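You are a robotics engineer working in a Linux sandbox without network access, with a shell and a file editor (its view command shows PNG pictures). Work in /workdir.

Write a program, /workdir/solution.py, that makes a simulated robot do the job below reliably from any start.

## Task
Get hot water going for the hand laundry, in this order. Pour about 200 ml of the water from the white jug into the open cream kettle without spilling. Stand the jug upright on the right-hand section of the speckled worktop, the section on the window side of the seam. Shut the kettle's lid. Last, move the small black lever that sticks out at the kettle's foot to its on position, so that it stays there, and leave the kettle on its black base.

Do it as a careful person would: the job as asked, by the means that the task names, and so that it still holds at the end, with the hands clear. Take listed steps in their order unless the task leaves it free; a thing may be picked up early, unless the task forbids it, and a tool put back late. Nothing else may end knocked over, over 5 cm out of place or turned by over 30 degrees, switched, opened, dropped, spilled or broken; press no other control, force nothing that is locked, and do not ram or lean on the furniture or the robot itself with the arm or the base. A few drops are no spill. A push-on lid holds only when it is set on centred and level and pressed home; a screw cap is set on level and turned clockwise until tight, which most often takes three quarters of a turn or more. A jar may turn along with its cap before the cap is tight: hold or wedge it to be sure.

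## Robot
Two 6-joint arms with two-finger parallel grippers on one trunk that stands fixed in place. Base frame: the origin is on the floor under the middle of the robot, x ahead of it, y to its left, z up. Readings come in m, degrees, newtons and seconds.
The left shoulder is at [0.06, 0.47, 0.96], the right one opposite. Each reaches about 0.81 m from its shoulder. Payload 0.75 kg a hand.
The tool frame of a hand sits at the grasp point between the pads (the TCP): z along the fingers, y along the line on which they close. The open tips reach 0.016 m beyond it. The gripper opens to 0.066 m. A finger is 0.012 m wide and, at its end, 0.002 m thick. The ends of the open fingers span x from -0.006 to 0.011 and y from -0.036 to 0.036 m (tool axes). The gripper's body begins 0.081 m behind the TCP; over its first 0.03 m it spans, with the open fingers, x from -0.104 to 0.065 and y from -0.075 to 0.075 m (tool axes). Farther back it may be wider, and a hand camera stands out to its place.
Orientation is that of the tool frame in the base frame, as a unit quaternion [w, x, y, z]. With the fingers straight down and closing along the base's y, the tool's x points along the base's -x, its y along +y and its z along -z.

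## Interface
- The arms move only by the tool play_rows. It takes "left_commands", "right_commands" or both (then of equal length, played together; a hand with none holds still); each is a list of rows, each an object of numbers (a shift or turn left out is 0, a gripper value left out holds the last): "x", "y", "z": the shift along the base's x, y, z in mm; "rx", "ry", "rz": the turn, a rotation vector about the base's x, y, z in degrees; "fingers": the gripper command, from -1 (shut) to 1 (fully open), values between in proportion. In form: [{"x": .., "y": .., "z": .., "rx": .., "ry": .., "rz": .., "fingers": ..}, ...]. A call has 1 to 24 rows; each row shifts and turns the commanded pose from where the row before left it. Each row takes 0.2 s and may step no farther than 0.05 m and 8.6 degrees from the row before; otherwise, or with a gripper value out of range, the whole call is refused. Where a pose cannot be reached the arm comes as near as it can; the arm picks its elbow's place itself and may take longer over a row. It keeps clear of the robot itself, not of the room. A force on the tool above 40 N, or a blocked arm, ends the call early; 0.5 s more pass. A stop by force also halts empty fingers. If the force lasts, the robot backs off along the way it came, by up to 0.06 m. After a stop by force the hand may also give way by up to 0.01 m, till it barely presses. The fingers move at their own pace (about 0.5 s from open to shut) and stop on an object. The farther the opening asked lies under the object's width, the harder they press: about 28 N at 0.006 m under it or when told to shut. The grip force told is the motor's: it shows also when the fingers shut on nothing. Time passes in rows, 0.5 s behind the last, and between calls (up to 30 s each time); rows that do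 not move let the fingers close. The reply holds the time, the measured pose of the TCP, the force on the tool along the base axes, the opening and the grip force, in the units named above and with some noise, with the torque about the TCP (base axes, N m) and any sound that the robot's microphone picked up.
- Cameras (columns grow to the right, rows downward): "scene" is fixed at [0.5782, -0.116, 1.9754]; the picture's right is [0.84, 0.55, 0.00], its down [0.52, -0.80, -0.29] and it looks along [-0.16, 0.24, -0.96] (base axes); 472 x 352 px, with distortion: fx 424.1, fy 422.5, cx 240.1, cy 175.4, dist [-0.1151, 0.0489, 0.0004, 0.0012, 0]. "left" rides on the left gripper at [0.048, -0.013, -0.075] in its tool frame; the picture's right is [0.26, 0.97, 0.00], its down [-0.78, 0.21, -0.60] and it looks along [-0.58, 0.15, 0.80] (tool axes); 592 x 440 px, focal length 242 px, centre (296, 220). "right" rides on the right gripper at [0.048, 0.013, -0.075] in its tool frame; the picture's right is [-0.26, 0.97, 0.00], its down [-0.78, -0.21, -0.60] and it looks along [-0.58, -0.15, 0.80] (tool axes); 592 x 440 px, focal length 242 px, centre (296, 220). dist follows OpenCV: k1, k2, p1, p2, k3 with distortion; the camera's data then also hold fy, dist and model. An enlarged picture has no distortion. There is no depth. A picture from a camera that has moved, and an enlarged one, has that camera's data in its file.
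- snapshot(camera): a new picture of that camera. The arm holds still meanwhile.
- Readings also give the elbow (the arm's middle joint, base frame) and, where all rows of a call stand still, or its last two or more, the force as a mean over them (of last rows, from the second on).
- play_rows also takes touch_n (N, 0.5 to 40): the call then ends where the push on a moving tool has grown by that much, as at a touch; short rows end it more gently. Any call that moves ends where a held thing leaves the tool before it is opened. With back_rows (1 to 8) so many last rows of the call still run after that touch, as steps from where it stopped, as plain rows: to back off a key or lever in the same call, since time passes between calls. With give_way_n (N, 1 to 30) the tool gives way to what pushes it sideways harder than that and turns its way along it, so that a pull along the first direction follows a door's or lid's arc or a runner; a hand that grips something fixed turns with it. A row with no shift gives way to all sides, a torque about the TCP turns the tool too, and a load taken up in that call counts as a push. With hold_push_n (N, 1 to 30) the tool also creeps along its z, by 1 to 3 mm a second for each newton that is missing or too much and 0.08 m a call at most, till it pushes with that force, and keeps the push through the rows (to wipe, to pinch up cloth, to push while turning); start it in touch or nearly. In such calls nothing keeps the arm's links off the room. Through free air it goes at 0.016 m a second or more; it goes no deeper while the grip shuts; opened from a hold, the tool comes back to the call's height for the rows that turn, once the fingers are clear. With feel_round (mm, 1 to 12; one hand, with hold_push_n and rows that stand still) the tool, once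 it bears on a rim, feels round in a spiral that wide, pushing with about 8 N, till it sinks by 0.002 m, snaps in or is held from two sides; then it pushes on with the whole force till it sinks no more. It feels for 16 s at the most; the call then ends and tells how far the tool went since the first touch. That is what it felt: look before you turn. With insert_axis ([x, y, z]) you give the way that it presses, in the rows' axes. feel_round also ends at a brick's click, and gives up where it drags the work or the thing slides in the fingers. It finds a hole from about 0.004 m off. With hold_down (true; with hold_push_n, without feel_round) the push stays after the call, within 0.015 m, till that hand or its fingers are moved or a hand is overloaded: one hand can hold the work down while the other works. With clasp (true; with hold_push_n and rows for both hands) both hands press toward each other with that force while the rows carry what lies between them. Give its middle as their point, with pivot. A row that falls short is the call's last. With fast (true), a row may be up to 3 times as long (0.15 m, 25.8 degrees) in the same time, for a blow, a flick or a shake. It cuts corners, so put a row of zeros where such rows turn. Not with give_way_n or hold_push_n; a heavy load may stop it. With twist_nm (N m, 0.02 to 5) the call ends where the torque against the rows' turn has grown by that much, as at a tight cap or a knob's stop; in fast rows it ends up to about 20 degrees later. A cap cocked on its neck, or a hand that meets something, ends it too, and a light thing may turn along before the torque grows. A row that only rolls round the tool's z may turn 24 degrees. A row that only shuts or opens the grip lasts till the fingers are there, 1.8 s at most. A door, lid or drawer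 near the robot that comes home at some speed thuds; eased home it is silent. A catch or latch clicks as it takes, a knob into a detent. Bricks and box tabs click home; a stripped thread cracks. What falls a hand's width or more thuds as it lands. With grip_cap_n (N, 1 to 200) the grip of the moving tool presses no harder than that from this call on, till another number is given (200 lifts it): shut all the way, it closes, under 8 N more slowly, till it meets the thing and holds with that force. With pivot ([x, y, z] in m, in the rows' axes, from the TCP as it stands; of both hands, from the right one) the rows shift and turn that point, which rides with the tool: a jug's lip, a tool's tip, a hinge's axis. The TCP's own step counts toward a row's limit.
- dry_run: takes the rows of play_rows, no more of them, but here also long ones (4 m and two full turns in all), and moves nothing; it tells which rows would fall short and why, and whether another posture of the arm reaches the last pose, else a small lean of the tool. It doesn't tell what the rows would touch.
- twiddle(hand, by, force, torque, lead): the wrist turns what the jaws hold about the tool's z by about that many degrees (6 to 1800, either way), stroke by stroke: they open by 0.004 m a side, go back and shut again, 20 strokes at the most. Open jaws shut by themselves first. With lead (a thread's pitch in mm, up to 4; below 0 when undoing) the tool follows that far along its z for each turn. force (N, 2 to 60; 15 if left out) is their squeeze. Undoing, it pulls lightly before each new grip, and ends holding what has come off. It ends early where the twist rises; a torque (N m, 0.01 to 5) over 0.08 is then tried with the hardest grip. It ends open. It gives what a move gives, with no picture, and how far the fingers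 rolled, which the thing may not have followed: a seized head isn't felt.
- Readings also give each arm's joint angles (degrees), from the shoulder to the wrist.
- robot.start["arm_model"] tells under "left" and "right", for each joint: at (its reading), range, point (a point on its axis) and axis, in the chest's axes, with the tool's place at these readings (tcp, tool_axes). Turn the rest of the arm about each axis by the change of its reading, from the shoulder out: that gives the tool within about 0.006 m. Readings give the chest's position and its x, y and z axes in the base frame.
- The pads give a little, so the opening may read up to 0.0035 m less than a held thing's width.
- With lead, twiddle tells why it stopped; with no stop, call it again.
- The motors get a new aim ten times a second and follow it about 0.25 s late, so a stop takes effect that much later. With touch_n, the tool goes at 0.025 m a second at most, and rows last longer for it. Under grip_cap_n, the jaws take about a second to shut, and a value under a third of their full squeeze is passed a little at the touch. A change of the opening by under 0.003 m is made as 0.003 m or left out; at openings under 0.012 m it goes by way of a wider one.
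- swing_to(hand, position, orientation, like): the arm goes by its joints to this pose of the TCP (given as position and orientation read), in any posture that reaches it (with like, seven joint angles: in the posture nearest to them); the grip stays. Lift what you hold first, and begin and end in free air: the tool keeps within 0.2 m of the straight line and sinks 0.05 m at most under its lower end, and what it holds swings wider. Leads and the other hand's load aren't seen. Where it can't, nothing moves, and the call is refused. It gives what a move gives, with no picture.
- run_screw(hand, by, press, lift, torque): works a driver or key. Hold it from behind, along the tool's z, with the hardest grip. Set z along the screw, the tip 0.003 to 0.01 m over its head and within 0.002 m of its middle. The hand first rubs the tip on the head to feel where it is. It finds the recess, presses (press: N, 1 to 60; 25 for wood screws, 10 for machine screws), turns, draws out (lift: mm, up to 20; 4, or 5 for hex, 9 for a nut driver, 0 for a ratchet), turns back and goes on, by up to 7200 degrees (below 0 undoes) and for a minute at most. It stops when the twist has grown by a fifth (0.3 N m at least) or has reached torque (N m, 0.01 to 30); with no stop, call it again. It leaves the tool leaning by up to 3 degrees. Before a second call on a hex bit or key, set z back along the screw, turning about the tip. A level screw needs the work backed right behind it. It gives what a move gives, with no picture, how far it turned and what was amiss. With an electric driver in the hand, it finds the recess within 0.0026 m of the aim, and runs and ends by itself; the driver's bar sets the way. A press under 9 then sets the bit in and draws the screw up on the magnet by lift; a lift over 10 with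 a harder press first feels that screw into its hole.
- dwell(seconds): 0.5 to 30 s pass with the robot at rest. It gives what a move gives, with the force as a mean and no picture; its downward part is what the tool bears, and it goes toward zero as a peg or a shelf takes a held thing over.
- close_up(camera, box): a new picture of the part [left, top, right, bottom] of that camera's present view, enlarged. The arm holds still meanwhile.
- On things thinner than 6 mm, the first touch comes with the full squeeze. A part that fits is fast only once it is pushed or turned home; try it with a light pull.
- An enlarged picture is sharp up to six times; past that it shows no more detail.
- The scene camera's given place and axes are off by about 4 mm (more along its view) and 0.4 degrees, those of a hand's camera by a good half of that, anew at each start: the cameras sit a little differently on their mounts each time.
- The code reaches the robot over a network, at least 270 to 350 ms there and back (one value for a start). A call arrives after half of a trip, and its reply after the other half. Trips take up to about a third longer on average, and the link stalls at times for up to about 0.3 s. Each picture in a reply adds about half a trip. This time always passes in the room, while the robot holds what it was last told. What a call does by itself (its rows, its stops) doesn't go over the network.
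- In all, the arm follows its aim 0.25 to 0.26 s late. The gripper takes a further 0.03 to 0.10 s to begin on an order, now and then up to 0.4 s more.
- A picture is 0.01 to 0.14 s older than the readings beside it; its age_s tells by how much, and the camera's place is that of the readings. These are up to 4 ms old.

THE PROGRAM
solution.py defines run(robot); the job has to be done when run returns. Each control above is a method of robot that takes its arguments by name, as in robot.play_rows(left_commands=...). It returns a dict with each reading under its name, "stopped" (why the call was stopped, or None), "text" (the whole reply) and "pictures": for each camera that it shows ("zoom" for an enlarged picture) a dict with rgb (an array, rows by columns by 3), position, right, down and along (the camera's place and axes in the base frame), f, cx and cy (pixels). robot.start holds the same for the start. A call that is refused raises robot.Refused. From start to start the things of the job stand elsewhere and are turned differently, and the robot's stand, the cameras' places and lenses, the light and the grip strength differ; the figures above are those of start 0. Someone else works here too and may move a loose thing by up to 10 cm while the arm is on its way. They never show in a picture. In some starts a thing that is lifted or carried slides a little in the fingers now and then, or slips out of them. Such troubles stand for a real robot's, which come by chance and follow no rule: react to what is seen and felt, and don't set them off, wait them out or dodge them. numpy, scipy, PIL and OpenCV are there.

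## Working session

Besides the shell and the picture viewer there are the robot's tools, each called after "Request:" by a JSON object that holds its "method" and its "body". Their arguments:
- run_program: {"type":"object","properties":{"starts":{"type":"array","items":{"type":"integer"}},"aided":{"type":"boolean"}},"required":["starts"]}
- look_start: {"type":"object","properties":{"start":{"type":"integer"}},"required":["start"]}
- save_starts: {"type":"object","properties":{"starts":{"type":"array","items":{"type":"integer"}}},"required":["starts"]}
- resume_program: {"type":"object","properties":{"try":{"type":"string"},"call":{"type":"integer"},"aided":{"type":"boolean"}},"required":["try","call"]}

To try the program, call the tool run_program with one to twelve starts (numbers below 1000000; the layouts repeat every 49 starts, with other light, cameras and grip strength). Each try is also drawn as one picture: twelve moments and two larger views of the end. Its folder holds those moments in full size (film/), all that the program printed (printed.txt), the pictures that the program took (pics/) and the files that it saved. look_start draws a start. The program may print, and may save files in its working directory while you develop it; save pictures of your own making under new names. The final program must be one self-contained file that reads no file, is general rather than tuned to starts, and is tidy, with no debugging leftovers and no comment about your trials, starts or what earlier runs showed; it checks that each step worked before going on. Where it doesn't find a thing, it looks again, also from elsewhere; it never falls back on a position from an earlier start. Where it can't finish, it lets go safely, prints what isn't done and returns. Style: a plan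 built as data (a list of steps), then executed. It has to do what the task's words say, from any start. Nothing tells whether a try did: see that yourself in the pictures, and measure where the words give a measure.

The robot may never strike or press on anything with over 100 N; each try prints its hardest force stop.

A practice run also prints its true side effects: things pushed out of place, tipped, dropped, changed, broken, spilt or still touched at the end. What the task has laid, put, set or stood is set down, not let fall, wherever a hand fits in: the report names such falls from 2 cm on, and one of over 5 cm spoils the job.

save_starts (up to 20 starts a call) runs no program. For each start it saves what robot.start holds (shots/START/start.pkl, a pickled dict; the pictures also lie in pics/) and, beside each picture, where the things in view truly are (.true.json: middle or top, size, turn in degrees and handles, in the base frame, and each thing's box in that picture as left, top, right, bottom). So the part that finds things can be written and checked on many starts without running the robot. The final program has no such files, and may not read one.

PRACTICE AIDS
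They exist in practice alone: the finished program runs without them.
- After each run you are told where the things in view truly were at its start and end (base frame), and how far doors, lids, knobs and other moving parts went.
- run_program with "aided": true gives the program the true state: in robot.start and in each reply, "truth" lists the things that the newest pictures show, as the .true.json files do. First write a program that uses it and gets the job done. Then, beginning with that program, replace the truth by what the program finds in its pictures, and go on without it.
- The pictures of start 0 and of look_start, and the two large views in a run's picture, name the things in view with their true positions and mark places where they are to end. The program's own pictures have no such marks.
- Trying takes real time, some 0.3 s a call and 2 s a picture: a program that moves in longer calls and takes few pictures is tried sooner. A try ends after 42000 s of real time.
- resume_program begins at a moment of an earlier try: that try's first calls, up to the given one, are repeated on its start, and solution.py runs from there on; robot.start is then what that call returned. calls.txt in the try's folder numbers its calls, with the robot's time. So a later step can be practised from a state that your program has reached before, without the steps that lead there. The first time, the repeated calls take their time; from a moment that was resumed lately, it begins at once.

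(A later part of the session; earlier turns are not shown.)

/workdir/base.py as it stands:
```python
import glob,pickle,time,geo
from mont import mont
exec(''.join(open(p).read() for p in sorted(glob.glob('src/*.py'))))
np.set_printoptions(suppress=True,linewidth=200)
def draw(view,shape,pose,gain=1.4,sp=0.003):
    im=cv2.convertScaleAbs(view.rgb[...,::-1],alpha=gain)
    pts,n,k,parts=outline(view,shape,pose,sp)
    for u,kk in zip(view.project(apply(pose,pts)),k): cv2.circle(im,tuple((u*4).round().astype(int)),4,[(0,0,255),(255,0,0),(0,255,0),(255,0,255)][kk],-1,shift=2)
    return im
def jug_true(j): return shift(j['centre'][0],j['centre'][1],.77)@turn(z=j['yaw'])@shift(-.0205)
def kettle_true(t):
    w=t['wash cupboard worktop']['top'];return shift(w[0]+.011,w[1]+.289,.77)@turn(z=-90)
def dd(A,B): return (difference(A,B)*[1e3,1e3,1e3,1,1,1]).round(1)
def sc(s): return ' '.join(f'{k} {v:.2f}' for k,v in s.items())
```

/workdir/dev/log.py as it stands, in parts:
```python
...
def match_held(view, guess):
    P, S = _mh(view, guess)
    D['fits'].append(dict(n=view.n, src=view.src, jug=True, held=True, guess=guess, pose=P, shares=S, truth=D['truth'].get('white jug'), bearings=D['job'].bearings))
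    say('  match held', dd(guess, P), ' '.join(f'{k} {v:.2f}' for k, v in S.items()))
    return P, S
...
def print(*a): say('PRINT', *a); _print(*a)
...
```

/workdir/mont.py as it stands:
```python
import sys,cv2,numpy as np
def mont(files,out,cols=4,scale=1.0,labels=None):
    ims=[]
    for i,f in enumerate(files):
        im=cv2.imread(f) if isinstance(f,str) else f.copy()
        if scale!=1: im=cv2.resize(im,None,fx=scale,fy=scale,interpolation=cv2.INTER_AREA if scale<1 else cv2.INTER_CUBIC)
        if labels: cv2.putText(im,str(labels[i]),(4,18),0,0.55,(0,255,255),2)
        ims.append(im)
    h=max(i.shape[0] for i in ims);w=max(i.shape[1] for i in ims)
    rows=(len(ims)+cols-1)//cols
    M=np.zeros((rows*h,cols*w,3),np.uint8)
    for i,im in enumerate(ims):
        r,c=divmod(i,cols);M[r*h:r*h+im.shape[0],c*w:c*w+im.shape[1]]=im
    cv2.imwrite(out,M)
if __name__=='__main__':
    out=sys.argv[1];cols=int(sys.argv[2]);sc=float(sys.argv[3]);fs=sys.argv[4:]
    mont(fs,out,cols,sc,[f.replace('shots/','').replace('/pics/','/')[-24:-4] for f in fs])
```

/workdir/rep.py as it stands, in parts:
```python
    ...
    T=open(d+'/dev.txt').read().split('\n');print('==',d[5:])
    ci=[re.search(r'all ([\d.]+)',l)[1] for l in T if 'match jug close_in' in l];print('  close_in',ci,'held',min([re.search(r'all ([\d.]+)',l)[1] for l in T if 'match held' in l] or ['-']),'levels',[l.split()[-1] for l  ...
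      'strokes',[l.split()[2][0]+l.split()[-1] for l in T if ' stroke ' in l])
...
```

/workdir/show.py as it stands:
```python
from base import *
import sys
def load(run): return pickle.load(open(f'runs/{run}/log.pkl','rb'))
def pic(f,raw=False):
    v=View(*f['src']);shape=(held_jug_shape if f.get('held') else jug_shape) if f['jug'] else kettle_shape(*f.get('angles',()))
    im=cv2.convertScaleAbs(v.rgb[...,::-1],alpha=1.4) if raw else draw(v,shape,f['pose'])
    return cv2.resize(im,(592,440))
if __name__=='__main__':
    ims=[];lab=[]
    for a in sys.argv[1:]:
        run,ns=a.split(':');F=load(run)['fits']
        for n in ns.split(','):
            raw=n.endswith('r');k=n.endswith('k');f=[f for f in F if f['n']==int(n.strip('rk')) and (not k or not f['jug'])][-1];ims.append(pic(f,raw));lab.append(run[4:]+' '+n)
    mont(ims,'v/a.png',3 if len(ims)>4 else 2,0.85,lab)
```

```bash
cd /workdir && cat runs/019_start12/pics/054_zoom.json; echo; python - <<'E'
from base import *
ims=[cv2.convertScaleAbs(cv2.imread(p),alpha=1.4) for p in ('runs/019_start12/pics/054_zoom.png','runs/019_start12/pics/068_zoom.png','runs/019_start18/pics/055_zoom.png','runs/019_start18/pics/069_zoom.png')]
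print([i.shape for i in ims])
mont(ims,'v/a.png',2,1.0,['12 054','12 068','18 055','18 069'])
E
ls runs/019_start12/pics/*.png | xargs -n1 basename | tr '\n' ' '; grep -n -E 'close_up|snapshot' runs/019_start12/calls.txt | head -20
```

```text
{"position": [0.2628, -0.3217, 1.8896], "right": [0.7895, -0.6138, 0.0], "down": [-0.5432, -0.6987, -0.4657], "along": [0.2858, 0.3676, -0.885], "f": 1246.7, "cx": 331.7, "cy": 184.3, "age_s": 0.091}
[(351, 472, 3), (440, 592, 3), (351, 472, 3), (440, 592, 3)]
000_left.png 000_right.png 000_scene.png 003_scene.png 004_zoom.png 006_zoom.png 007_zoom.png 009_scene.png 011_zoom.png 019_scene.png 040_scene.png 043_zoom.png 044_zoom.png 047_zoom.png 051_zoom.png 054_zoom.png 058_zoom.png 064_zoom.png 065_zoom.png 068_zoom.png 073_zoom.png 075_zoom.png 079_zoom.png 084_zoom.png 085_zoom.png 088_zoom.png 092_zoom.png 094_zoom.png 098_zoom.png 103_zoom.png 104_zoom.png 107_zoom.png 110_zoom.png 113_zoom.png 116_zoom.png 121_zoom.png 122_zoom.png 125_zoom.png 129_zoom.png 131_zoom.png 135_zoom.png 139_zoom.png 140_zoom.png 143_zoom.png 147_zoom.png 149_zoom.png 152_zoom.png 3:3 4.1 s snapshot
4:4 12.4 s close_up
5:5 13.8 s close_up
6:6 17.6 s close_up
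7:7 18.7 s snapshot
9:9 23.5 s close_up
15:15 31.7 s snapshot
33:33 57.1 s snapshot
35:35 63.0 s close_up
36:36 66.7 s close_up
38:38 72.8 s close_up
41:41 83.1 s close_up
43:43 88.2 s close_up
46:46 98.1 s close_up
50:50 109.4 s close_up
51:51 113.4 s close_up
53:53 119.5 s close_up
56:56 129.9 s close_up
58:58 135.1 s close_up
61:61 144.9 s close_up
```

View /workdir/v/a.png

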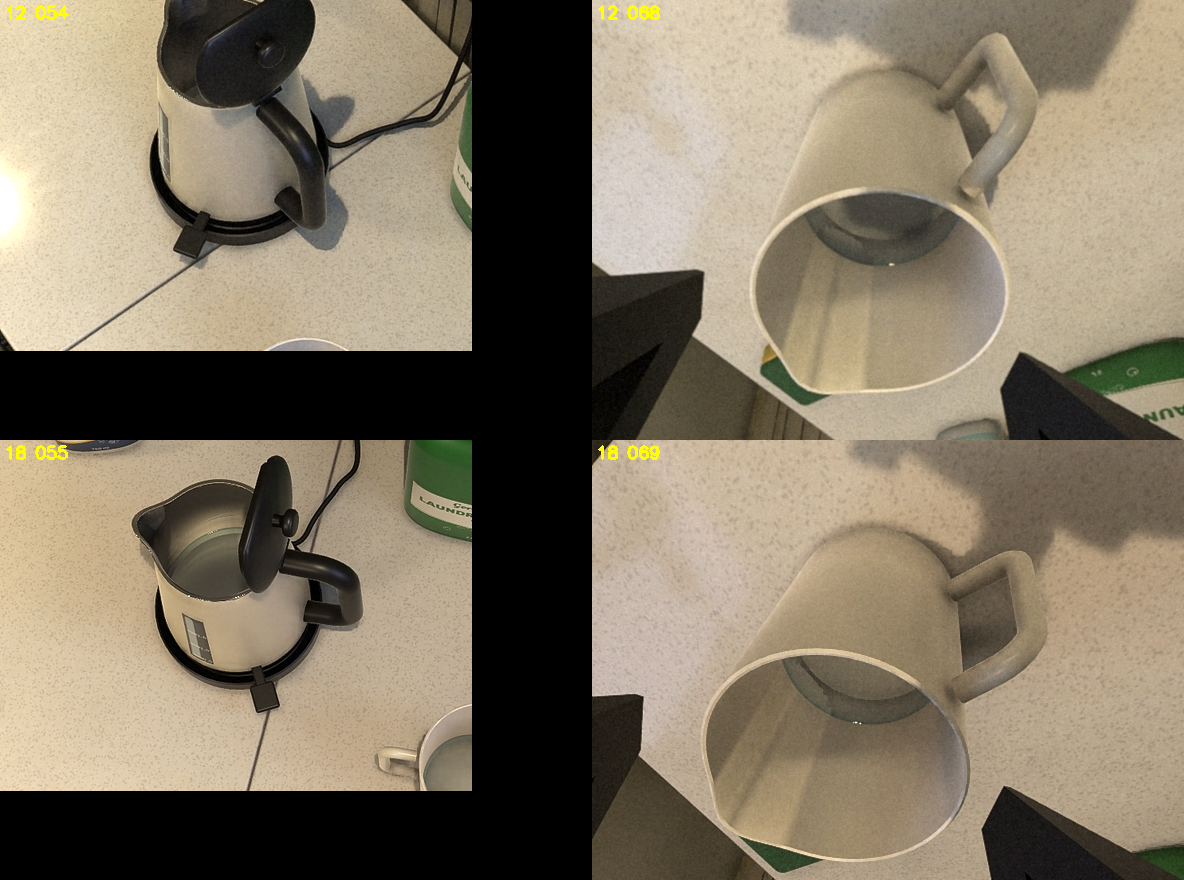

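```bash
cd /workdir && cat > rp.py <<'E'
from base import *
import json
def pics(run):
    out=[]
    for p in sorted(glob.glob(f'runs/{run}/pics/*.json')):
        if p.endswith('true.json'): continue
        d=json.load(open(p)); d['name']=p.split('/')[-1][:-5]; d['path']=p[:-5]+'.png'; out.append(d)
    return out
def full(d):
    d=dict(d); d['rgb']=cv2.imread(d['path'])[...,::-1].copy(); return d
E
python - <<'E'
from rp import *
ims=[];lab=[]
for run in ('019_start12','019_start18'):
    P=[d for d in pics(run) if d['position'][2]<0.99]
    for d in P: print(run,d['name'],d['position'],d['along'],d['f'],d['cx'],d['cy'])
    for d in P[:2]: ims.append(cv2.convertScaleAbs(cv2.imread(d['path']),alpha=1.4));lab.append(run+' '+d['name'])
mont(ims,'v/a.png',2,1.0,lab)
E
```

```text
019_start12 058_zoom [0.2538, 0.0444, 0.8899] [0.8476, -0.5166, 0.1209] 360.5 440.0 301.8
019_start12 079_zoom [0.2493, 0.0445, 0.888] [0.8509, -0.5106, 0.1232] 371.8 453.8 300.5
019_start12 098_zoom [0.2536, 0.0433, 0.8869] [0.8514, -0.5101, 0.1222] 361.7 441.5 298.3
019_start12 116_zoom [0.252, 0.0424, 0.8894] [0.8533, -0.5078, 0.1189] 362.9 443.0 300.8
019_start12 135_zoom [0.2522, 0.043, 0.8871] [0.8527, -0.5096, 0.1152] 366.2 447.0 299.3
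019_start12 152_zoom [0.2533, 0.0429, 0.8884] [0.8498, -0.5126, 0.123] 361.6 441.4 301.3
019_start18 059_zoom [0.287, 0.106, 0.8895] [0.6551, -0.7427, 0.1389] 344.2 420.1 310.8
019_start18 080_zoom [0.2879, 0.1054, 0.889] [0.6553, -0.7438, 0.1318] 343.1 418.8 311.3
019_start18 099_zoom [0.2883, 0.1054, 0.8895] [0.657, -0.7413, 0.1376] 342.0 417.4 310.3
019_start18 117_zoom [0.2899, 0.1069, 0.8895] [0.6583, -0.7402, 0.137] 339.8 414.8 305.5
019_start18 135_zoom [0.2885, 0.1073, 0.8889] [0.6551, -0.7439, 0.1325] 345.3 421.5 307.6
019_start18 153_zoom [0.2894, 0.1069, 0.8898] [0.6542, -0.7447, 0.1325] 341.8 417.2 308.8
```

View /workdir/v/a.png

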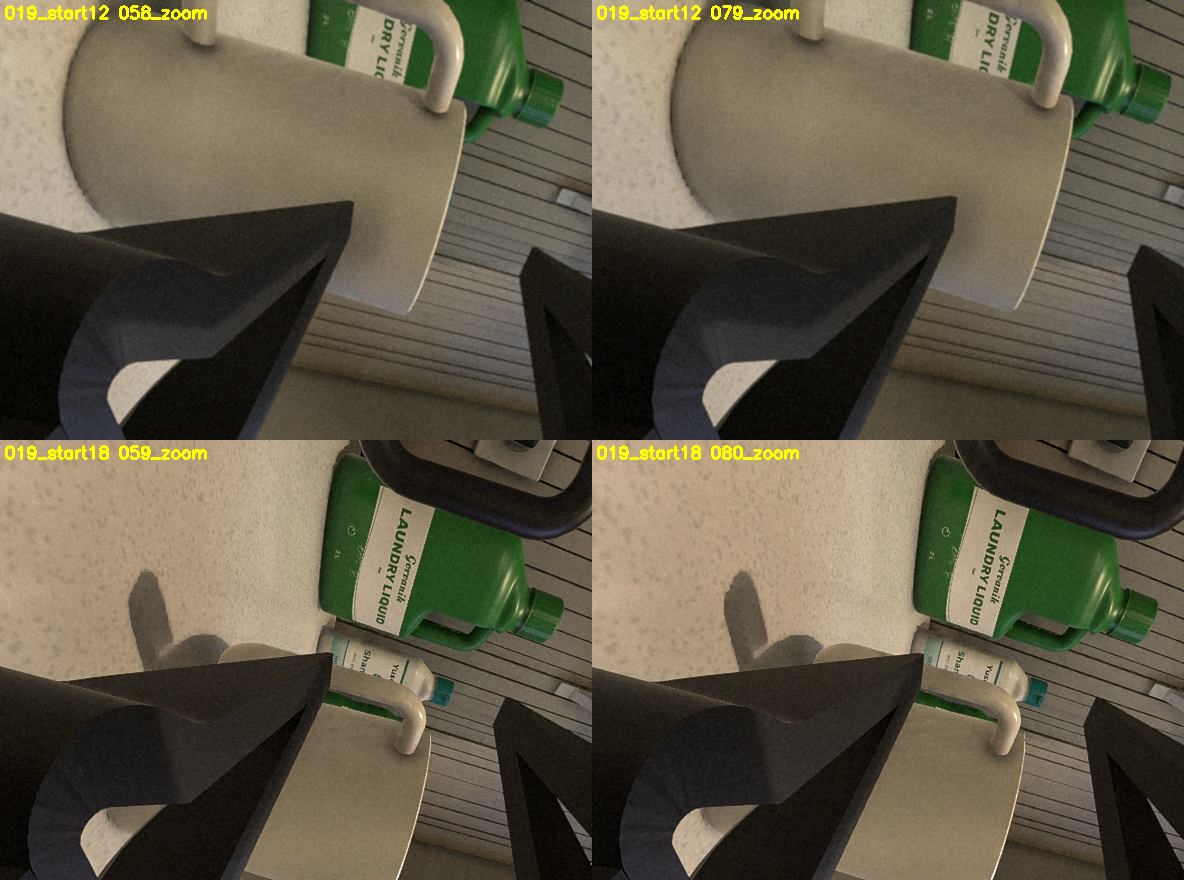

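```bash
cd /workdir && for d in runs/018_start* runs/019_start*; do echo "== $d"; grep -E 'match jug close_in|match held' $d/dev.txt | awk '/close_in/{a=b; b=$0; next} !done{print a; print b; done=1} {print}' | cut -c1-110 | head -9; done 2>&1 | sed 's/match jug close_in/CI/; s/match held/H /; s/ body.*//' 
```

```text
== runs/018_start1
48   CI [-5.2  5.1 -1.1  1.5 -0.4  1. ] all 0.80
50   CI [-0.2 -0.1  0.   0.1  0.   0. ] all 0.80
63   H  [11.1 -1.6  5.5  2.2 -0.2 -0.6] all 0.77
65   H  [-0.8  1.3  2.3 -0.1 -0.1 -0.1] all 0.77
67   H  [-0.9 -2.1  2.4 -0.6 -0.1  0.5] all 0.71
70   H  [ 0.4  0.5 -1.1 -0.2 -0.   0.2] all 0.72
74   H  [ 1.   0.1  1.9 -0.6 -0.6 -0.4] all 0.79
76   H  [-0.1  0.   0.3 -0.1 -0.1 -0. ] all 0.77
78   H  [ 0.1 -0.1 -0.2 -0.  -0.   0. ] all 0.76
== runs/018_start15
145   CI [-15.8 -22.8  11.9   1.6  -1.4  -3.4] all 0.61
147   CI [ 2.5  3.  -2.4  0.6 -0.6  0.2] all 0.80
159   H  [-2.4 19.  -5.2  1.5  0.8 -0.2] all 0.81
161   H  [-0.1 -4.3 -4.6 -0.1 -0.1  0. ] all 0.76
163   H  [ 0.7 -5.8 -4.2  0.2 -2.  -2.3] all 0.75
166   H  [-0.2  0.  -0.5 -0.1 -0.   0. ] all 0.76
170   H  [ 3.4 -2.8 -4.8  0.  -0.9 -2.3] all 0.67
172   H  [-0.1 -0.1  0.2  0.1  0.  -0.1] all 0.71
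175   H  [-5.5  9.8  5.4 -1.   1.   0.5] all 0.82
== runs/018_start21
44   CI [ 1.4 -2.  15.3  0.3 -2.5  0.4] all 0.81
46   CI [-0.3  0.3  0.9 -0.  -0.1  0.3] all 0.80
58   H  [-6.7 13.  -6.3  5.  -0.3 -2. ] all 0.77
60   H  [14.9  1.6 -0.4  1.2 -4.7 -3.7] all 0.78
62   H  [ 4.5 -2.2 -0.8 -0.1 -2.1 -2.1] all 0.68
65   H  [-0.4  0.6 -1.3 -0.2  0.1  0.2] all 0.67
69   H  [ 4.4  1.2 -1.1 -0.1 -0.4 -0.8] all 0.68
71   H  [ 0.1 -0.   0.2  0.  -0.  -0. ] all 0.68
74   H  [-8.4 -1.4 -1.6 -1.2  1.9  1. ] all 0.78
== runs/018_start25
81   CI [-3.9 -8.9  7.9 -1.1  0.1 -0.5] all 0.72
83   CI [-0.8  1.4  2.3 -0.1  0.   0.7] all 0.76
98   H  [-3.3 11.2 -0.5  3.1  0.3 -0.8] all 0.81
100   H  [ 0.3  0.2  0.5  0.1 -0.2 -0.2] all 0.74
102   H  [-0.3 -1.4  0.2 -0.3 -0.1  0.2] all 0.76
105   H  [ 0.9  1.6 -0.2  0.3 -0.2 -0.5] all 0.72
109   H  [ 0.1 -0.3  0.6 -0.1 -0.   0. ] all 0.77
111   H  [ 0.1  0.2  0.1 -0.  -0.  -0. ] all 0.77
114   H  [-0.2 -0.4 -0.9  0.3 -0.7 -0.4] all 0.79
== runs/018_start26
44   CI [ 7.7 -0.9 -0.5 -1.5  0.  -0.3] all 0.80
46   CI [-3.1  2.1  5.   0.3  1.   0.3] all 0.78
62   H  [-7.5 -0.2  6.1  1.9  2.4  0.2] all 0.73
64   H  [-1.8  4.2  2.1 -0.2 -0.7 -0.3] all 0.75
66   H  [-2.3  0.4  0.1  0.1  0.  -0. ] all 0.67
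69   H  [ 0.4  0.4 -0.8 -0.3 -0.4 -0.1] all 0.73
73   H  [-2.3 -0.7 -0.8  0.   0.3  0.5] all 0.72
75   H  [-0.1 -0.3  0.1  0.   0.   0. ] all 0.71
78   H  [ 6.1 -1.   2.4 -0.1 -0.7 -0.2] all 0.77
== runs/018_start3
63   CI [ -7.  -12.2   0.5  -1.1  -0.4  -1.1] all 0.82
65   CI [ 0.1  1.1 -0.3  0.1  0.1 -0.1] all 0.83
79   H  [ 0.9  5.8  3.3 -0.1  0.   0. ] all 0.76
81   H  [-2.4 -1.2 -0.7  0.2  0.9  0.4] all 0.76
83   H  [ 0.5  0.  -1.7 -0.2 -0.7 -0.4] all 0.77
86   H  [-0.2 -0.1 -0.5 -0.2  0.   0.1] all 0.75
90   H  [-0.2 -1.4 -2.  -0.6 -0.6 -0.1] all 0.71
92   H  [ 0.2  0.1  0.1 -0.  -0.   0. ] all 0.75
94   H  [-0.  -0.3 -0.1 -0.  -0.  -0. ] all 0.72
== runs/018_start4
47   CI [16.4  5.8  8.4 -0.2 -1.4  1.1] all 0.81
49   CI [ 1.9 -3.6  0.4 -1.1 -0.9 -0.9] all 0.87
62   H  [-15.5 -14.3   2.3   0.3  -1.6  -0.7] all 0.80
64   H  [ 2.3  1.   1.1  0.3 -0.7 -0.6] all 0.76
66   H  [ 1.9 -0.5  2.  -0.5 -0.9 -0.5] all 0.75
69   H  [ 1.6  1.8 -0.8  0.3 -0.2 -0.5] all 0.77
73   H  [ 2.1  0.2  3.1 -0.3 -0.3 -0.3] all 0.79
75   H  [-0.   0.   0.1  0.   0.   0. ] all 0.80
78   H  [-3.  -6.4 -7.5 -0.8  1.6  0.8] all 0.80
== runs/018_start6
54   CI [13.6  2.6  7.5 -1.5 -1.7  1.6] all 0.78
56   CI [-1.6  0.7  4.6  0.3  0.4  0.1] all 0.76
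72   H  [-6.9 -1.8  4.9  2.8 -0.  -0.7] all 0.74
74   H  [ 2.3 -0.2  2.6  0.2 -0.8 -0.7] all 0.68
76   H  [ 2.9  0.2  1.5  0.  -0.7 -0.7] all 0.75
79   H  [ 0.5  0.5 -0.8 -0.2 -0.1 -0. ] all 0.74
83   H  [ 3.  -0.1  1.5 -0.7 -0.9 -0.6] all 0.73
85   H  [ 0.   0.2  0.  -0.  -0.1 -0.1] all 0.74
87   H  [ 0.  -0.1 -0.  -0.  -0.  -0. ] all 0.72
== runs/019_start10
51   CI [  5.8 -12.4   2.7  -1.6   0.6  -0.7] all 0.94
53   CI [ 0.9  0.6 -0.8 -0.1 -0.1  0.3] all 0.95
65   H  [-13.   13.8   0.8   2.1   0.6  -0.4] all 0.75
67   H  [-0.4 -0.4 -2.9 -0.2 -0.4 -0.2] all 0.72
69   H  [ 0.3 -0.4 -2.6  0.  -0.4 -0.4] all 0.72
72   H  [ 0.2  0.2 -0.4 -0.3 -0.2  0. ] all 0.73
76   H  [ 0.3 -0.3 -3.6 -0.2 -0.2 -0.1] all 0.69
78   H  [ 0.   0.1 -0.2 -0.1 -0.   0.1] all 0.67
81   H  [-1.9  2.8  6.9 -0.5  0.3  0.2] all 0.80
== runs/019_start11
46   CI [-6.2 -2.6 -1.6 -2.   1.9  2.1] all 0.93
48   CI [-0.5 -1.7  1.2 -0.1  0.1  0.1] all 0.95
60   H  [11.9  8.4  9.6  1.3 -0.3 -0.5] all 0.81
62   H  [-0.7  1.5  3.7  0.   0.3  0.4] all 0.77
64   H  [ 0.4  2.6  1.3 -0.5 -0.8 -0.4] all 0.78
67   H  [-0.   0.1 -0.6 -0.2 -0.1  0.1] all 0.79
71   H  [-2.7  0.2  1.9 -0.7 -0.2  1. ] all 0.78
73   H  [ 0.3  0.2  0.   0.1 -0.2 -0.1] all 0.78
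75   H  [ 0.  -0.  -0.1 -0.  -0.  -0. ] all 0.79
== runs/019_start12
== runs/019_start13
48   CI [-2.8  3.4 -4.7  0.7  1.3  2.3] all 0.93
50   CI [-0.1 -1.2  0.2 -0.  -0.   0.1] all 0.97
64   H  [10.7 13.3  7.9  2.5  1.2 -0.2] all 0.79
66   H  [-0.6  0.5  1.5 -0.3  0.1  0.2] all 0.79
68   H  [-0.9 -0.2 -0.2 -0.7 -0.6  0.3] all 0.79
71   H  [-0.1 -0.1 -0.4 -0.1 -0.2  0. ] all 0.74
75   H  [-1.2  0.6 -0.3 -0.5 -0.5  0.3] all 0.75
77   H  [ 0.2  0.7 -0.2 -0.  -0.3 -0.1] all 0.73
79   H  [ 0.   0.  -0.1  0.  -0.2  0. ] all 0.73
== runs/019_start14
48   CI [-6.6 -6.6 -4.2 -2.7  2.8 -0.9] all 0.94
50   CI [ 0.2  1.6  1.6 -0.1  0.1  0.3] all 0.96
64   H  [-4.8 12.3  8.2  1.   1.7  0.3] all 0.78
66   H  [-3.2  1.5 -0.9 -0.4  0.3  0.6] all 0.76
68   H  [-2.1 -2.6 -1.1  0.2 -1.8 -2. ] all 0.72
71   H  [ 0.4  0.4 -0.5 -0.1 -0.1 -0. ] all 0.73
75   H  [-4.9 -0.8 -1.8 -0.3 -0.   1.1] all 0.71
77   H  [-0.2 -0.3  0.1  0.1  0.1  0. ] all 0.71
80   H  [ 8.4  1.   5.8  1.1 -1.7 -0.6] all 0.81
== runs/019_start16
43   CI [-6.7  0.7  2.3  2.6 -0.  -1. ] all 0.94
45   CI [-0.2  0.7  0.1  0.1  0.1  0.1] all 0.94
58   H  [ 2.6 -5.9  3.   0.4  0.9  0.2] all 0.78
60   H  [-1.  -0.   0.3 -0.   0.   0.1] all 0.80
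62   H  [ 0.2 -0.6  0.4 -0.4 -0.5 -0.2] all 0.79
65   H  [ 0.7  0.8 -1.1 -0.2 -0.1  0.1] all 0.77
69   H  [-0.5 -1.9 -0.3 -0.1 -0.1  0. ] all 0.78
71   H  [-0.  -0.4 -0.   0.1  0.  -0. ] all 0.78
74   H  [ 2.5  1.1 -1.9 -0.4 -0.1  0.2] all 0.80
== runs/019_start17
48   CI [22.9 12.5  4.9 -1.   0.3  5. ] all 0.89
50   CI [-1.1 -3.9 -0.5 -0.2  0.2 -0. ] all 0.95
62   H  [-2.5  0.1  6.1  3.2 -1.  -1.6] all 0.79
64   H  [ 3.5  2.9  4.1  1.  -2.4 -2.4] all 0.78
66   H  [ 1.6  2.5  2.9  0.2 -0.5 -0.8] all 0.76
69   H  [ 0.7  0.6 -0.9 -0.1 -0.1 -0. ] all 0.73
73   H  [ 0.4  1.7  1.7 -1.  -0.7  0.4] all 0.74
75   H  [-0.3  0.3 -0.1 -0.  -0.1 -0.1] all 0.72
77   H  [ 0.1  0.3  0.1  0.  -0.  -0.1] all 0.70
== runs/019_start18
== runs/019_start19
47   CI [  5.8 -14.2  -4.2  -1.3   2.3   0.3] all 0.93
49   CI [ 0.3  0.5  2.2  0.  -0.1  0.1] all 0.98
63   H  [-8.9 13.7  9.4  0.8  0.8  0. ] all 0.78
65   H  [-2.3  1.7 -3.2 -0.1  0.1  0.1] all 0.74
67   H  [-1.9  0.4 -3.  -0.3 -0.2  0.1] all 0.73
70   H  [ 1.4  0.7 -1.7 -0.1 -0.1 -0. ] all 0.71
74   H  [ -2.9 -13.   -3.2   2.7  -0.1  -5.8] all 0.70
76   H  [ 0.1 14.7 -3.2 -4.   0.2  7.8] all 0.68
79   H  [-0.5  1.3 14.   2.6 -2.3 -1.4] all 0.76
== runs/019_start20
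53   CI [-17.4   4.3 -20.3   2.8   4.    1.3] all 0.92
55   CI [ 0.3 -2.1  2.5 -0.2  0.  -0.1] all 0.94
69   H  [16.8 17.  16.3  5.   2.2 -0.7] all 0.80
71   H  [ 1.8  0.3  0.4 -1.  -1.5 -0.4] all 0.74
73   H  [-1.7  1.8 -0.6 -0.2 -0.8 -0.6] all 0.72
76   H  [ 0.4  0.6 -1.2 -0.4 -0.3  0.1] all 0.75
80   H  [-7.8  0.5  0.  -0.2  0.4  1.7] all 0.73
82   H  [-0.1  0.1  0.2  0.1  0.1  0.1] all 0.73
85   H  [12.  -3.7  7.8  1.8 -2.2 -0.9] all 0.79
== runs/019_start8
48   CI [ -5.6  10.6 -12.5  -0.8   3.9   1.3] all 0.87
50   CI [ 0.4 -0.1  3.1 -0.1  0.2 -0.2] all 0.93
65   H  [ 0.7 -0.8 16.   3.6 -0.7 -0.9] all 0.80
67   H  [-3.8  2.8  0.9 -0.6  0.3  0.4] all 0.76
69   H  [-3.8  0.9  1.8 -0.1  0.5  0.5] all 0.67
72   H  [ 0.9  0.7 -0.6 -0.  -0.   0. ] all 0.71
76   H  [-7.  -0.4  1.4 -0.7  0.2  1.9] all 0.69
78   H  [ 0.1  0.9 -0.2 -0.3 -0.1  0.4] all 0.68
81   H  [14.8 -5.5  3.9  2.4 -2.6 -1.2] all 0.82
== runs/019_start9
75   CI [-5.6 -0.7 -5.2  0.5  1.9  1. ] all 0.92
77   CI [ 0.5 -0.8  1.4 -0.3 -0.2  0.2] all 0.93
90   H  [-0.3  8.6  8.   2.3  0.6 -0.3] all 0.78
92   H  [-1.6  0.2  0.1 -0.8 -0.2  0.3] all 0.75
94   H  [-2.6 -0.7 -0.  -0.4  0.1  0.7] all 0.76
97   H  [ 1.2 -0.  -0.8 -0.2 -0.3  0.1] all 0.79
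101   H  [-2.2  1.7 -0.5 -0.3 -0.2 -0. ] all 0.74
103   H  [ 0.1 -0.3  0.  -0.1 -0.1 -0. ] all 0.74
106   H  [ 7.4 -1.4  3.1  0.8 -1.  -0.5] all 0.79
```

```bash
cd /workdir && grep -E '^(9[0-9]|10[0-4]) ' runs/019_start8/dev.txt | grep -v "stops so far: 1, the hardest at 40 N'\]$" | cut -c1-220; echo; grep -E '^(9[4-9]|10[0-8]) ' runs/019_start20/dev.txt | grep -v "None \['stops" | cut -c1-220; echo; grep -E '^(10[5-9]|1[1-4][0-9]) ' runs/019_start17/dev.txt | grep -v "None \['stops" | cut -c1-220
```

```text
90       . ['set_down', 'bring_back'] 2 l p [431.   2. 892.] lag [-0.1 -0.4  9.8 -0.1  0.1 -0.6] F [-7. 15. 16.] w 0.0059
91       . ['set_down', 'bring_back'] 2 l p [432.   2. 891.] lag [ 0.7 -0.3 14.5 -0.5 -0.2 -0.8] F [-6. 14. 18.] w 0.0059
92       . ['set_down', 'bring_back'] 2 l p [432.   2. 891.] lag [ 1.2 -0.4 19.1 -1.  -0.5 -0.8] F [-6. 14. 20.] w 0.0059
93       . ['set_down', 'bring_back'] 2 l p [433.   1. 891.] lag [ 1.8 -1.5 23.8 -1.8 -0.8 -0.7] F [-7. 15. 21.] w 0.0059
94       . ['set_down', 'bring_back'] 2 l p [433.   0. 890.] lag [ 2.4 -2.1 28.3 -2.2 -1.2 -0.7] F [-7. 16. 24.] w 0.0059
95       . ['set_down', 'bring_back'] 2 l p [434.  -0. 890.] lag [ 2.7 -2.5 33.3 -2.2 -1.4 -0.7] F [-8. 19. 28.] w 0.0059
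96       . ['set_down', 'bring_back'] 2 l p [434.  -1. 890.] lag [ 3.3 -3.9 38.  -2.5 -1.8 -0.8] F [-8. 20. 29.] w 0.0059
97       . ['set_down', 'bring_back'] 2 l p [435.  -3. 889.] lag [ 4.1 -5.3 42.4 -3.5 -2.2 -0.8] F [-7. 18. 30.] w 0.0059
98       . ['set_down', 'bring_back'] 2 l p [436.  -4. 889.] lag [ 4.7 -6.1 47.1 -4.  -2.5 -0.8] F [-8. 18. 33.] w 0.0059
99    TEXT stopped in row 2 (left hand): the force on the tool passed its limit at 40 N (the readings are from after the stop); the commanded pose is now the measured one ['stops so far: 1, the hardest at 40 N', 'stopped
99       . ['set_down', 'bring_back'] 2 l p [436.  -4. 890.] lag [0. 0. 0. 0. 0. 0.] F [ 1. -1.  1.] w 0.0059
100       . ['let_go', 'set_down'] 1 l p [436.  -4. 890.] lag [-0.1  0.   0.   0.   0.   0. ] F [ 1. -0.  1.] w 0.0059
101       . ['grip', 'let_go'] 1 l p [436.  -3. 889.] lag [-0.1  0.6 -0.8  0.4  0.2  0.1] F [ 1. -0. -0.] w 0.05
102       . ['let_go', 'set_down'] 3 l p [419.  -3. 884.] lag [  0.5   0.2 -13.8   1.6   0.6  -0.1] F [  8. -18. -12.] w 0.05
103       . ['let_go', 'set_down'] 2 l p [397.  -2. 889.] lag [  1.2   0.5 -14.1   1.6   0.6  -0.1] F [  6. -16. -11.] w 0.05
104       . ['let_go', 'set_down'] 3 l p [358.  -2. 892.] lag [  1.8  -1.  -11.2   1.7   0.2  -0.1] F [  5. -17. -11.] w 0.05

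94       . ['set_down', 'bring_back'] 2 l p [406.  11. 888.] lag [ 0.   0.7 14.4  0.4 -0.1 -0.6] F [-5. 13. 15.] w 0.0081
95       . ['set_down', 'bring_back'] 2 l p [407.  11. 887.] lag [ 0.8  0.  18.7  0.1 -0.5 -0.6] F [-5. 12. 18.] w 0.0081
96       . ['set_down', 'bring_back'] 2 l p [407.  10. 887.] lag [ 1.1 -0.4 23.2 -0.4 -0.9 -0.6] F [-4. 12. 20.] w 0.0081
97       . ['set_down', 'bring_back'] 2 l p [408.  10. 886.] lag [ 1.8 -1.1 27.7 -1.1 -1.2 -0.4] F [-4. 14. 23.] w 0.0081
98       . ['set_down', 'bring_back'] 2 l p [409.   9. 886.] lag [ 2.7 -1.6 32.7 -1.1 -1.6 -0.5] F [-5. 14. 26.] w 0.0081
99       . ['set_down', 'bring_back'] 2 l p [409.   8. 886.] lag [ 3.2 -2.9 37.  -1.9 -1.9 -0.5] F [-6. 17. 28.] w 0.0081
100       . ['set_down', 'bring_back'] 2 l p [410.   6. 885.] lag [ 3.9 -4.5 41.1 -2.9 -2.  -0.4] F [-4. 15. 29.] w 0.0081
101       . ['set_down', 'bring_back'] 2 l p [410.   5. 884.] lag [ 4.2 -5.6 45.5 -3.5 -2.4 -0.6] F [-4. 12. 30.] w 0.0081
102       . ['set_down', 'bring_back'] 2 l p [411.   4. 884.] lag [ 4.4 -6.1 50.  -4.  -2.7 -0.5] F [-5. 18. 34.] w 0.0081
103    TEXT stopped in row 2 (left hand): the force on the tool passed its limit at 40 N (the readings are from after the stop); the commanded pose is now the measured one ['stops so far: 1, the hardest at 40 N', 'stoppe
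103       . ['set_down', 'bring_back'] 2 l p [411.   3. 884.] lag [0. 0. 0. 0. 0. 0.] F [-2.  6.  3.] w 0.0081
104       . ['let_go', 'set_down'] 1 l p [411.   3. 884.] lag [0. 0. 0. 0. 0. 0.] F [-2.  5.  3.] w 0.0081
105       . ['grip', 'let_go'] 1 l p [411.   3. 884.] lag [-0.1  0.1 -0.1  0.1  0.1  0. ] F [ 1. -2. -0.] w 0.0502
106       . ['let_go', 'set_down'] 3 l p [394.   4. 878.] lag [  0.9   0.5 -14.6   1.3   0.6   0. ] F [  6. -15. -10.] w 0.0502
107       . ['let_go', 'set_down'] 2 l p [372.   4. 887.] lag [  1.6   0.1 -12.6   1.5   0.8   0. ] F [  5. -15. -11.] w 0.0502
108       . ['let_go', 'set_down'] 3 l p [333.   6. 888.] lag [  2.5  -0.  -11.3   1.7   0.5  -0. ] F [  4. -15. -10.] w 0.0502

105       . ['travel', 'park'] 21 l p [ 309.  469. 1160.] lag [ 9.3 -0.8 -0.4 -0.6  0.1 -0.2] F [12. -1. 10.] w 0.0658
106       . ['travel', 'read_level'] 14 r p [ 347. -118. 1034.] lag [-3.  -3.4 -2.6 -0.6  0.5 -0.2] F [-10. -13.  -6.] w 0.0661
107   match jug read_level [ 2.4  7.5  3.7  2.4  0.3 -1.2] all 0.85 body 0.66 handle 1.00 rim 0.97
107   level 15.0 85
108       . ['travel', 'park'] 14 r p [ 305. -468. 1158.] lag [ 5.2  1.7 -2.1 -0.   0.   0.2] F [12.  1.  8.] w 0.0661
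110       . ['travel', 'sight_kettle'] 15 l p [ 379.  188. 1080.] lag [-1.   3.9  0.5  0.6  0.3 -0.4] F [-8. 11. -5.] w 0.0658
111   match kettle sight_lid [-10.6   6.2 -16.6  -0.7   2.8   2.7] all 0.72 base 0.95 body 0.75 gauge 1.00 handle 0.69 lever 0.86 lid 0.25 mouth 0.69
111   match kettle sight_lid [-10.5   6.5 -17.5  -0.6   3.1   2.6] all 0.72 base 0.96 body 0.77 gauge 0.99 handle 0.64 lever 1.00 lid 0.32 mouth 0.81
112       . ['shut_lid'] 10 l p [ 540.  146. 1065.] lag [-1.3 -0.1 -3.2  0.5 -0.1 -0.3] F [-19.  19. -11.] w 0.0
113       . ['settle', 'shut_lid'] 1 l p [ 543.  150. 1064.] lag [ 0.7 -1.5 -7.2  0.5  0.5 -0.6] F [-3.  2. -1.] w 0.0
114       . ['settle', 'shut_lid'] 1 l p [ 543.  152. 1063.] lag [  3.3  -1.4 -12.1   0.6   0.8  -0.4] F [ 14. -14.   8.] w 0.0
115       . ['shut_lid'] 24 l p [ 535.  249. 1005.] lag [ 1.7 -6.7 -4.5  0.4 -0.1 -1.1] F [ 16. -15.   7.] w 0.0
116       . ['settle', 'shut_lid'] 1 l p [ 532.  258. 1005.] lag [ 1.3 -8.2 -4.9  0.3 -0.1 -1.3] F [ 14. -14.   7.] w 0.0
117       . ['press', 'shut_lid'] 2 l p [ 532.  259. 1004.] lag [ 0.7 -8.1 -0.4  0.  -0.6 -1.3] F [ 12. -14.  10.] w 0.0
118    TEXT None ['heard: click']
118       . ['press', 'shut_lid'] 2 l p [ 532.  260. 1002.] lag [ 0.3 -8.1  1.9 -0.1 -0.7 -1.4] F [ 11. -14.  11.] w 0.0
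119       . ['press', 'shut_lid'] 4 l p [ 535.  260. 1049.] lag [  3.3   0.6 -23.    1.4   1.9   0.1] F [ 2.  0. -9.] w 0.0
120       . ['travel', 'sight_kettle'] 5 l p [ 386.  180. 1069.] lag [  5.4  -3.5 -11.    1.    0.6  -0.5] F [ 12. -15.   3.] w 0.0661
121   match kettle sight_lid [-10.5   6.6 -15.8  -0.7   2.8   2.8] all 0.77 base 0.93 body 0.80 gauge 0.99 handle 0.65 lever 0.86 lid 0.60 mouth 0.57
121   match kettle sight_lid [-10.1   6.7 -16.8  -0.8   2.8   2.7] all 0.65 base 0.94 body 0.77 gauge 1.00 handle 0.65 lever 1.00 lid 0.13 mouth 0.56
121 PRINT Could not shut the lid: the lid is still open
122       . ['travel', 'park'] 15 l p [ 307.  470. 1160.] lag [ 7.1 -0.2 -0.2 -0.6  0.5 -0. ] F [12. -0.  7.] w 0.0661
123       . ['travel', 'sight_kettle'] 15 l p [ 380.  189. 1078.] lag [-0.6  4.7 -1.8  0.7  0.7 -0.3] F [-9. 13. -6.] w 0.0661
124   match kettle sight_lid [-11.9   5.6 -15.8  -1.    3.6   2.8] all 0.75 base 0.86 body 0.78 gauge 0.91 handle 0.56 lever 0.71 lid 0.86 mouth 0.47
124   match kettle sight_lid [-10.5   6.1 -16.5  -0.7   2.8   2.7] all 0.64 base 0.94 body 0.77 gauge 1.00 handle 0.65 lever 0.86 lid 0.11 mouth 0.52
125       . ['shut_lid'] 12 l p [ 534.  262. 1031.] lag [-1.5  1.  -1.4  0.2  0.5 -0.4] F [-13.   8.  -2.] w 0.0
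126       . ['press', 'shut_lid'] 2 l p [ 536.  262. 1032.] lag [ 1.1  1.4  4.2 -0.1 -0.3 -0.4] F [ 2. -1.  8.] w 0.0
127       . ['press', 'shut_lid'] 2 l p [ 534.  261. 1026.] lag [ 1.1  1.5  3.2 -0.  -0.3 -0.2] F [ 2. -2.  8.] w 0.0
128       . ['press', 'shut_lid'] 2 l p [ 534.  260. 1023.] lag [ 1.5  1.3  5.6 -0.  -0.3 -0.2] F [ 2. -2.  8.] w 0.0
129       . ['press', 'shut_lid'] 2 l p [ 533.  260. 1018.] lag [ 1.1  0.8  4.9 -0.1 -0.3 -0.3] F [ 2. -1.  6.] w 0.0
130       . ['press', 'shut_lid'] 2 l p [ 532.  260. 1013.] lag [ 0.6  0.5  4.8 -0.1 -0.3 -0.4] F [ 2. -2.  8.] w 0.0
131       . ['press', 'shut_lid'] 2 l p [ 533.  259. 1008.] lag [ 0.8 -0.5  5.1 -0.  -0.4 -0.5] F [ 3. -2.  6.] w 0.0
132       . ['press', 'shut_lid'] 2 l p [ 532.  260. 1002.] lag [ 0.1 -0.6  4.2 -0.  -0.4 -0.5] F [ 2. -2.  7.] w 0.0
133       . ['press', 'shut_lid'] 2 l p [ 533.  260. 1002.] lag [ 0.6 -1.   9.1  0.  -0.8 -0.6] F [ 2. -4. 14.] w 0.0
134       . ['press', 'shut_lid'] 2 l p [ 533.  260. 1002.] lag [ 0.9 -1.2 13.9 -0.1 -1.5 -0.7] F [ 3. -5. 19.] w 0.0
135       . ['press', 'shut_lid'] 2 l p [ 533.  260. 1002.] lag [ 1.4 -1.3 18.8 -0.3 -1.8 -0.8] F [ 1. -6. 21.] w 0.0
136       . ['press', 'shut_lid'] 2 l p [ 533.  260. 1002.] lag [ 1.7 -1.1 23.7 -0.4 -2.5 -0.8] F [-1. -5. 24.] w 0.0
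137       . ['press', 'shut_lid'] 2 l p [ 534.  261. 1001.] lag [ 2.3 -1.  28.6 -0.6 -2.9 -0.9] F [-2. -4. 28.] w 0.0
138       . ['press', 'shut_lid'] 2 l p [ 534.  261. 1001.] lag [ 3.1 -0.5 33.5 -0.7 -3.5 -0.9] F [-3. -5. 32.] w 0.0
139       . ['press', 'shut_lid'] 2 l p [ 534.  261. 1001.] lag [ 4.2  0.1 38.2 -0.7 -4.  -1.1] F [-6. -3. 35.] w 0.0
140       . ['press', 'shut_lid'] 2 l p [ 534.  262. 1001.] lag [ 5.3  1.  43.2 -0.7 -4.5 -1. ] F [-6. -2. 39.] w 0.0
141    TEXT stopped in row 2 (left hand): the force on the tool passed its limit at 46 N (the readings are from after the stop); the commanded pose is now the measured one ['stops so far: 1, the hardest at 46 N', 'stoppe
141       . ['press', 'shut_lid'] 2 l p [ 534.  262. 1002.] lag [0. 0. 0. 0. 0. 0.] F [-4.  3. -3.] w 0.0
142       . ['press', 'shut_lid'] 4 l p [ 537.  261. 1054.] lag [  2.9  -1.1 -17.8   1.3   1.6   0. ] F [ 0.  0. -9.] w 0.0
143       . ['travel', 'sight_kettle'] 5 l p [ 385.  179. 1075.] lag [ 5.1 -4.8 -4.6  1.3 -0.1 -0.3] F [ 11. -15.   3.] w 0.0658
144   match kettle sight_lid [-11.3   6.4 -16.1  -1.    3.5   2.2] all 0.79 base 0.91 body 0.82 gauge 0.91 handle 0.61 lever 0.86 lid 0.84 mouth 0.55
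144   match kettle sight_lid [-10.1   7.  -17.1  -0.6   2.9   2.2] all 0.66 base 0.94 body 0.77 gauge 1.00 handle 0.63 lever 1.00 lid 0.21 mouth 0.58
145       . ['travel', 'sight_kettle'] 7 l p [406. 160. 927.] lag [ 1.2  0.4  9.4 -0.2 -0.5  0. ] F [ 2. -3.  6.] w 0.0658
146   match kettle switch_on [ 4.2 20.3 -7.4 -0.3  1.   3.3] all 0.74 base 0.77 body 0.91 gauge 0.89 handle 0.46 lever 0.75 lid 0.55
147       . ['switch_on'] 6 l p [452. 184. 860.] lag [-0.7 -1.5  9.1 -0.3 -1.  -0. ] F [ 1. -2.  6.] w 0.0
148       . ['settle', 'switch_on'] 3 l p [464. 193. 834.] lag [-4.7  2.6  5.   0.5 -0.4 -0. ] F [-10.  10.   5.] w 0.0
149       . ['settle', 'switch_on'] 1 l p [469. 189. 837.] lag [-3.8  2.3  4.2  0.6 -0.2 -0.1] F [-10.   9.   4.] w 0.0
```

```bash
cd /workdir && cat gauge.py dev/tail.py; grep -h -A1 'sight_lid' runs/01[789]_start*/dev.txt | grep sight_lid | sed -E 's/.*(all [0-9.]+).*(lid [0-9.]+).*/\1 \2/' | paste - - | paste - - | head -40
```

```text
from show import *
import sys
def gauge(run,draw=None):
    F=[f for f in load(run)['fits'] if not f['jug'] and 'gauge' in f['shares'] and f['src'][1]!=()]
    ns=sorted({f['n'] for f in F})[-2:];out=[]
    for n in ns:
        f=[f for f in F if f['n']==n][-1];v=View(*f['src']);P=f['pose']
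        A=np.radians(np.arange(-120,-86,.2));Z=np.arange(.13,0.04,-.0002);ZZ,AA=np.meshgrid(Z,A,indexing='ij');R=.0796-(ZZ-.0334)*.1137
        im=read(v.rgb,v.project(apply(P,np.stack([R*np.cos(AA),R*np.sin(AA),ZZ],-1))))
        if draw is not None: draw.append(cv2.convertScaleAbs(im[...,::-1],alpha=1.6))
        g=im.astype(float);col=cv2.blur(g[100:180].mean((0,2))[None],(15,1))[0];c=20+col[20:-20].argmax() if False else None
        m=(g[...,1]-g[...,0])[100:180].mean(0)+g[100:180].mean((0,2))*0.3;cc=g[100:180].mean((0,2));inner=np.where(cc<(cc[:5].mean()+cc.min())/2)[0];lo=inner.min()
        prof=cv2.GaussianBlur(g[:,lo+18:lo+42].mean((1,2))[:,None],(1,0),0,sigmaY=1.5)[:,0]
        def peak(z0,z1):
            i=np.where((Z>z0)&(Z<z1))[0];w=np.maximum(prof[i]-(prof[i].max()+np.median(prof[i]))/2,0);return (Z[i]*w).sum()/w.sum()
        z10,z15=peak(.08,.096),peak(.114,.129)
        d=np.gradient(prof);i=np.where((Z>z10-.030)&(Z<z10-.008))[0];zw=Z[i[d[i].argmin()]]
        out.append((float(round((z15-z10)*1e3,1)),round(1000+(zw-z10)*1e3*16.2)))
    return out
if __name__=='__main__':
    ims=[];lab=[]
    for r in sys.argv[1:]:
        print(r,gauge(r,ims));lab+=[r[4:]]*2
    mont(ims,'v/a.png',10,0.9,lab)
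D['extra'] = []
def shot(s, tag, camera, around, margin):
    v = s.view(camera, around, margin); D['extra'].append((tag, D['n'], v.src, s.kettle))
def floor(s): shot(s, 'floor', 'scene', apply(s.kettle, ring(0.2, 0)), 0.0)
PLAN.insert(5, Step('floor', floor)); PLAN.insert(-4 + 1, Step('floor2', floor))
all 0.76 lid 0.26	all 0.78 lid 0.45	all 0.82 lid 0.88	all 0.70 lid 0.27
all 0.71 lid 0.38	all 0.78 lid 0.41	all 0.79 lid 0.89	all 0.62 lid 0.07
all 0.75 lid 0.26	all 0.77 lid 0.35	all 0.83 lid 0.93	all 0.70 lid 0.16
all 0.76 lid 0.28	all 0.76 lid 0.35	all 0.80 lid 0.88	all 0.67 lid 0.13
all 0.77 lid 0.27	all 0.81 lid 0.52	all 0.84 lid 0.89	all 0.72 lid 0.28
all 0.73 lid 0.28	all 0.76 lid 0.40	all 0.77 lid 0.67	all 0.66 lid 0.17
all 0.79 lid 0.39	all 0.80 lid 0.44	all 0.82 lid 0.87	all 0.63 lid 0.12
all 0.76 lid 0.32	all 0.76 lid 0.40	all 0.78 lid 0.88	all 0.62 lid 0.15
all 0.78 lid 0.33	all 0.78 lid 0.38	all 0.83 lid 0.89	all 0.69 lid 0.16
all 0.71 lid 0.21	all 0.72 lid 0.36	all 0.77 lid 0.86	all 0.62 lid 0.12
all 0.74 lid 0.27	all 0.79 lid 0.52	all 0.82 lid 0.87	all 0.68 lid 0.13
all 0.78 lid 0.38	all 0.78 lid 0.40	all 0.84 lid 0.90	all 0.69 lid 0.16
all 0.76 lid 0.33	all 0.77 lid 0.42	all 0.79 lid 0.73	all 0.70 lid 0.17
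all 0.72 lid 0.25	all 0.72 lid 0.32	all 0.77 lid 0.60	all 0.65 lid 0.13
all 0.75 lid 0.86	all 0.64 lid 0.11	all 0.79 lid 0.84	all 0.66 lid 0.21
all 0.74 lid 0.23	all 0.79 lid 0.47	all 0.84 lid 0.87	all 0.70 lid 0.16
all 0.70 lid 0.31	all 0.74 lid 0.68	all 0.75 lid 0.85	all 0.63 lid 0.11
all 0.65 lid 0.24	all 0.71 lid 0.40	all 0.70 lid 0.82	all 0.59 lid 0.04
all 0.73 lid 0.23	all 0.77 lid 0.36	all 0.79 lid 0.84	all 0.68 lid 0.18
```

```bash
cd /workdir && cp -r src src_019 && for s in 8 10 11 13 17; do echo == $s; grep -E "set_down', '(pres|bring)|let go" runs/019_start$s/dev.txt | sed -E "s/ +\. \['set_down', '([a-z]{4})[a-z_]*'\]/ \1/" | awk '{print}' | sed -E 's/p \[ *[-0-9.]+ +[-0-9.]+ +([-0-9.]+)\] lag \[ *[-0-9.]+ +[-0-9.]+ +([-0-9.]+) [^]]*\] F \[ *[-0-9.]+ +[-0-9.]+ +([-0-9.]+)\].*/z\1 lag\2 F\3/' | cut -c1-40 | sed -E 's/^[0-9]+ //; s/ [0-9]+ [lr] / /' | tr '\n' '|' ; echo; done
```

```text
== 8
pres z920. lag-10.7 F-3.|pres z917. lag-8.3 F0.|pres z914. lag-6.7 F2.|pres z909. lag-6.8 F2.|pres z903. lag-7.1 F2.|pres z900. lag-5.4 F3.|pres z899. lag-1.1 F7.|pres z898. lag3.1 F8.|let go ([0.426, -0.039, 0.843], 103.0|brin z894. lag-7.8 F7.|brin z893. lag-3.9 F8.|brin z892. lag0.6 F10.|brin z892. lag5.1 F12.|brin z892. lag9.8 F16.|brin z891. lag14.5 F18.|brin z891. lag19.1 F20.|brin z891. lag23.8 F21.|brin z890. lag28.3 F24.|brin z890. lag33.3 F28.|brin z890. lag38. F29.|brin z889. lag42.4 F30.|brin z889. lag47.1 F33.|brin z890. lag0. F1.|let go ([0.44, -0.067, 0.843], 93.0,|pres z916. lag-11.5 F2.|pres z913. lag-8.9 F4.|pres z908. lag-8.9 F5.|pres z904. lag-8.6 F3.|pres z900. lag-7.6 F4.|pres z894. lag-8.1 F5.|pres z894. lag-3. F10.|pres z894. lag2.1 F12.|pres z894. lag7.1 F18.|let go ([0.426, -0.042, 0.843], 98.0|
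== 10
pres z930. lag-7.8 F3.|pres z924. lag-8.3 F3.|pres z920. lag-7.3 F2.|pres z915. lag-7.4 F3.|pres z910. lag-7.7 F2.|pres z904. lag-8.8 F2.|pres z900. lag-8. F3.|pres z896. lag-6.9 F2.|pres z895. lag-3.1 F5.|let go ([0.471, -0.035, 0.843], 83.0,|brin z922. lag-8.6 F3.|brin z918. lag-8.3 F5.|brin z912. lag-9. F5.|brin z908. lag-7.7 F4.|brin z903. lag-8. F4.|brin z901. lag-4.5 F6.|brin z901. lag0.1 F10.|brin z901. lag5. F12.|let go ([0.434, -0.041, 0.843], 103.0|
== 11
pres z919. lag-7.2 F3.|pres z914. lag-6.3 F2.|pres z911. lag-5. F2.|pres z907. lag-4.2 F5.|pres z902. lag-4. F3.|pres z898. lag-2.4 F5.|pres z898. lag2.6 F8.|pres z898. lag7. F12.|let go ([0.425, -0.048, 0.843], 102.0|brin z906. lag-6.7 F6.|brin z902. lag-5.6 F6.|brin z899. lag-3.7 F7.|brin z898. lag0.7 F9.|brin z898. lag5.6 F11.|let go ([0.418, -0.044, 0.843], 101.0|
== 13
pres z920. lag-6.9 F3.|pres z915. lag-6.5 F2.|pres z910. lag-6. F3.|pres z905. lag-6.4 F3.|pres z901. lag-5.7 F3.|pres z896. lag-5.7 F2.|pres z893. lag-3.7 F4.|pres z892. lag1. F10.|pres z892. lag5.5 F13.|let go ([0.435, 0.021, 0.843], 104.0,|brin z906. lag-6.9 F6.|brin z901. lag-6.8 F8.|brin z897. lag-5.3 F6.|brin z897. lag-0.8 F8.|brin z897. lag4.2 F12.|let go ([0.412, 0.003, 0.843], 102.0,|
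== 17
pres z925. lag-4.3 F3.|pres z920. lag-4.3 F3.|pres z915. lag-4.4 F3.|pres z910. lag-4.4 F2.|pres z905. lag-4.4 F3.|pres z900. lag-4.4 F3.|pres z899. lag-0.3 F5.|pres z899. lag3.9 F12.|pres z898. lag8. F15.|let go ([0.44, -0.023, 0.843], 96.0, |brin z913. lag-7. F5.|brin z908. lag-6.7 F5.|brin z904. lag-6.7 F5.|brin z902. lag-3. F6.|brin z901. lag0.5 F9.|brin z900. lag5.1 F11.|let go ([0.416, -0.047, 0.843], 100.0|
```

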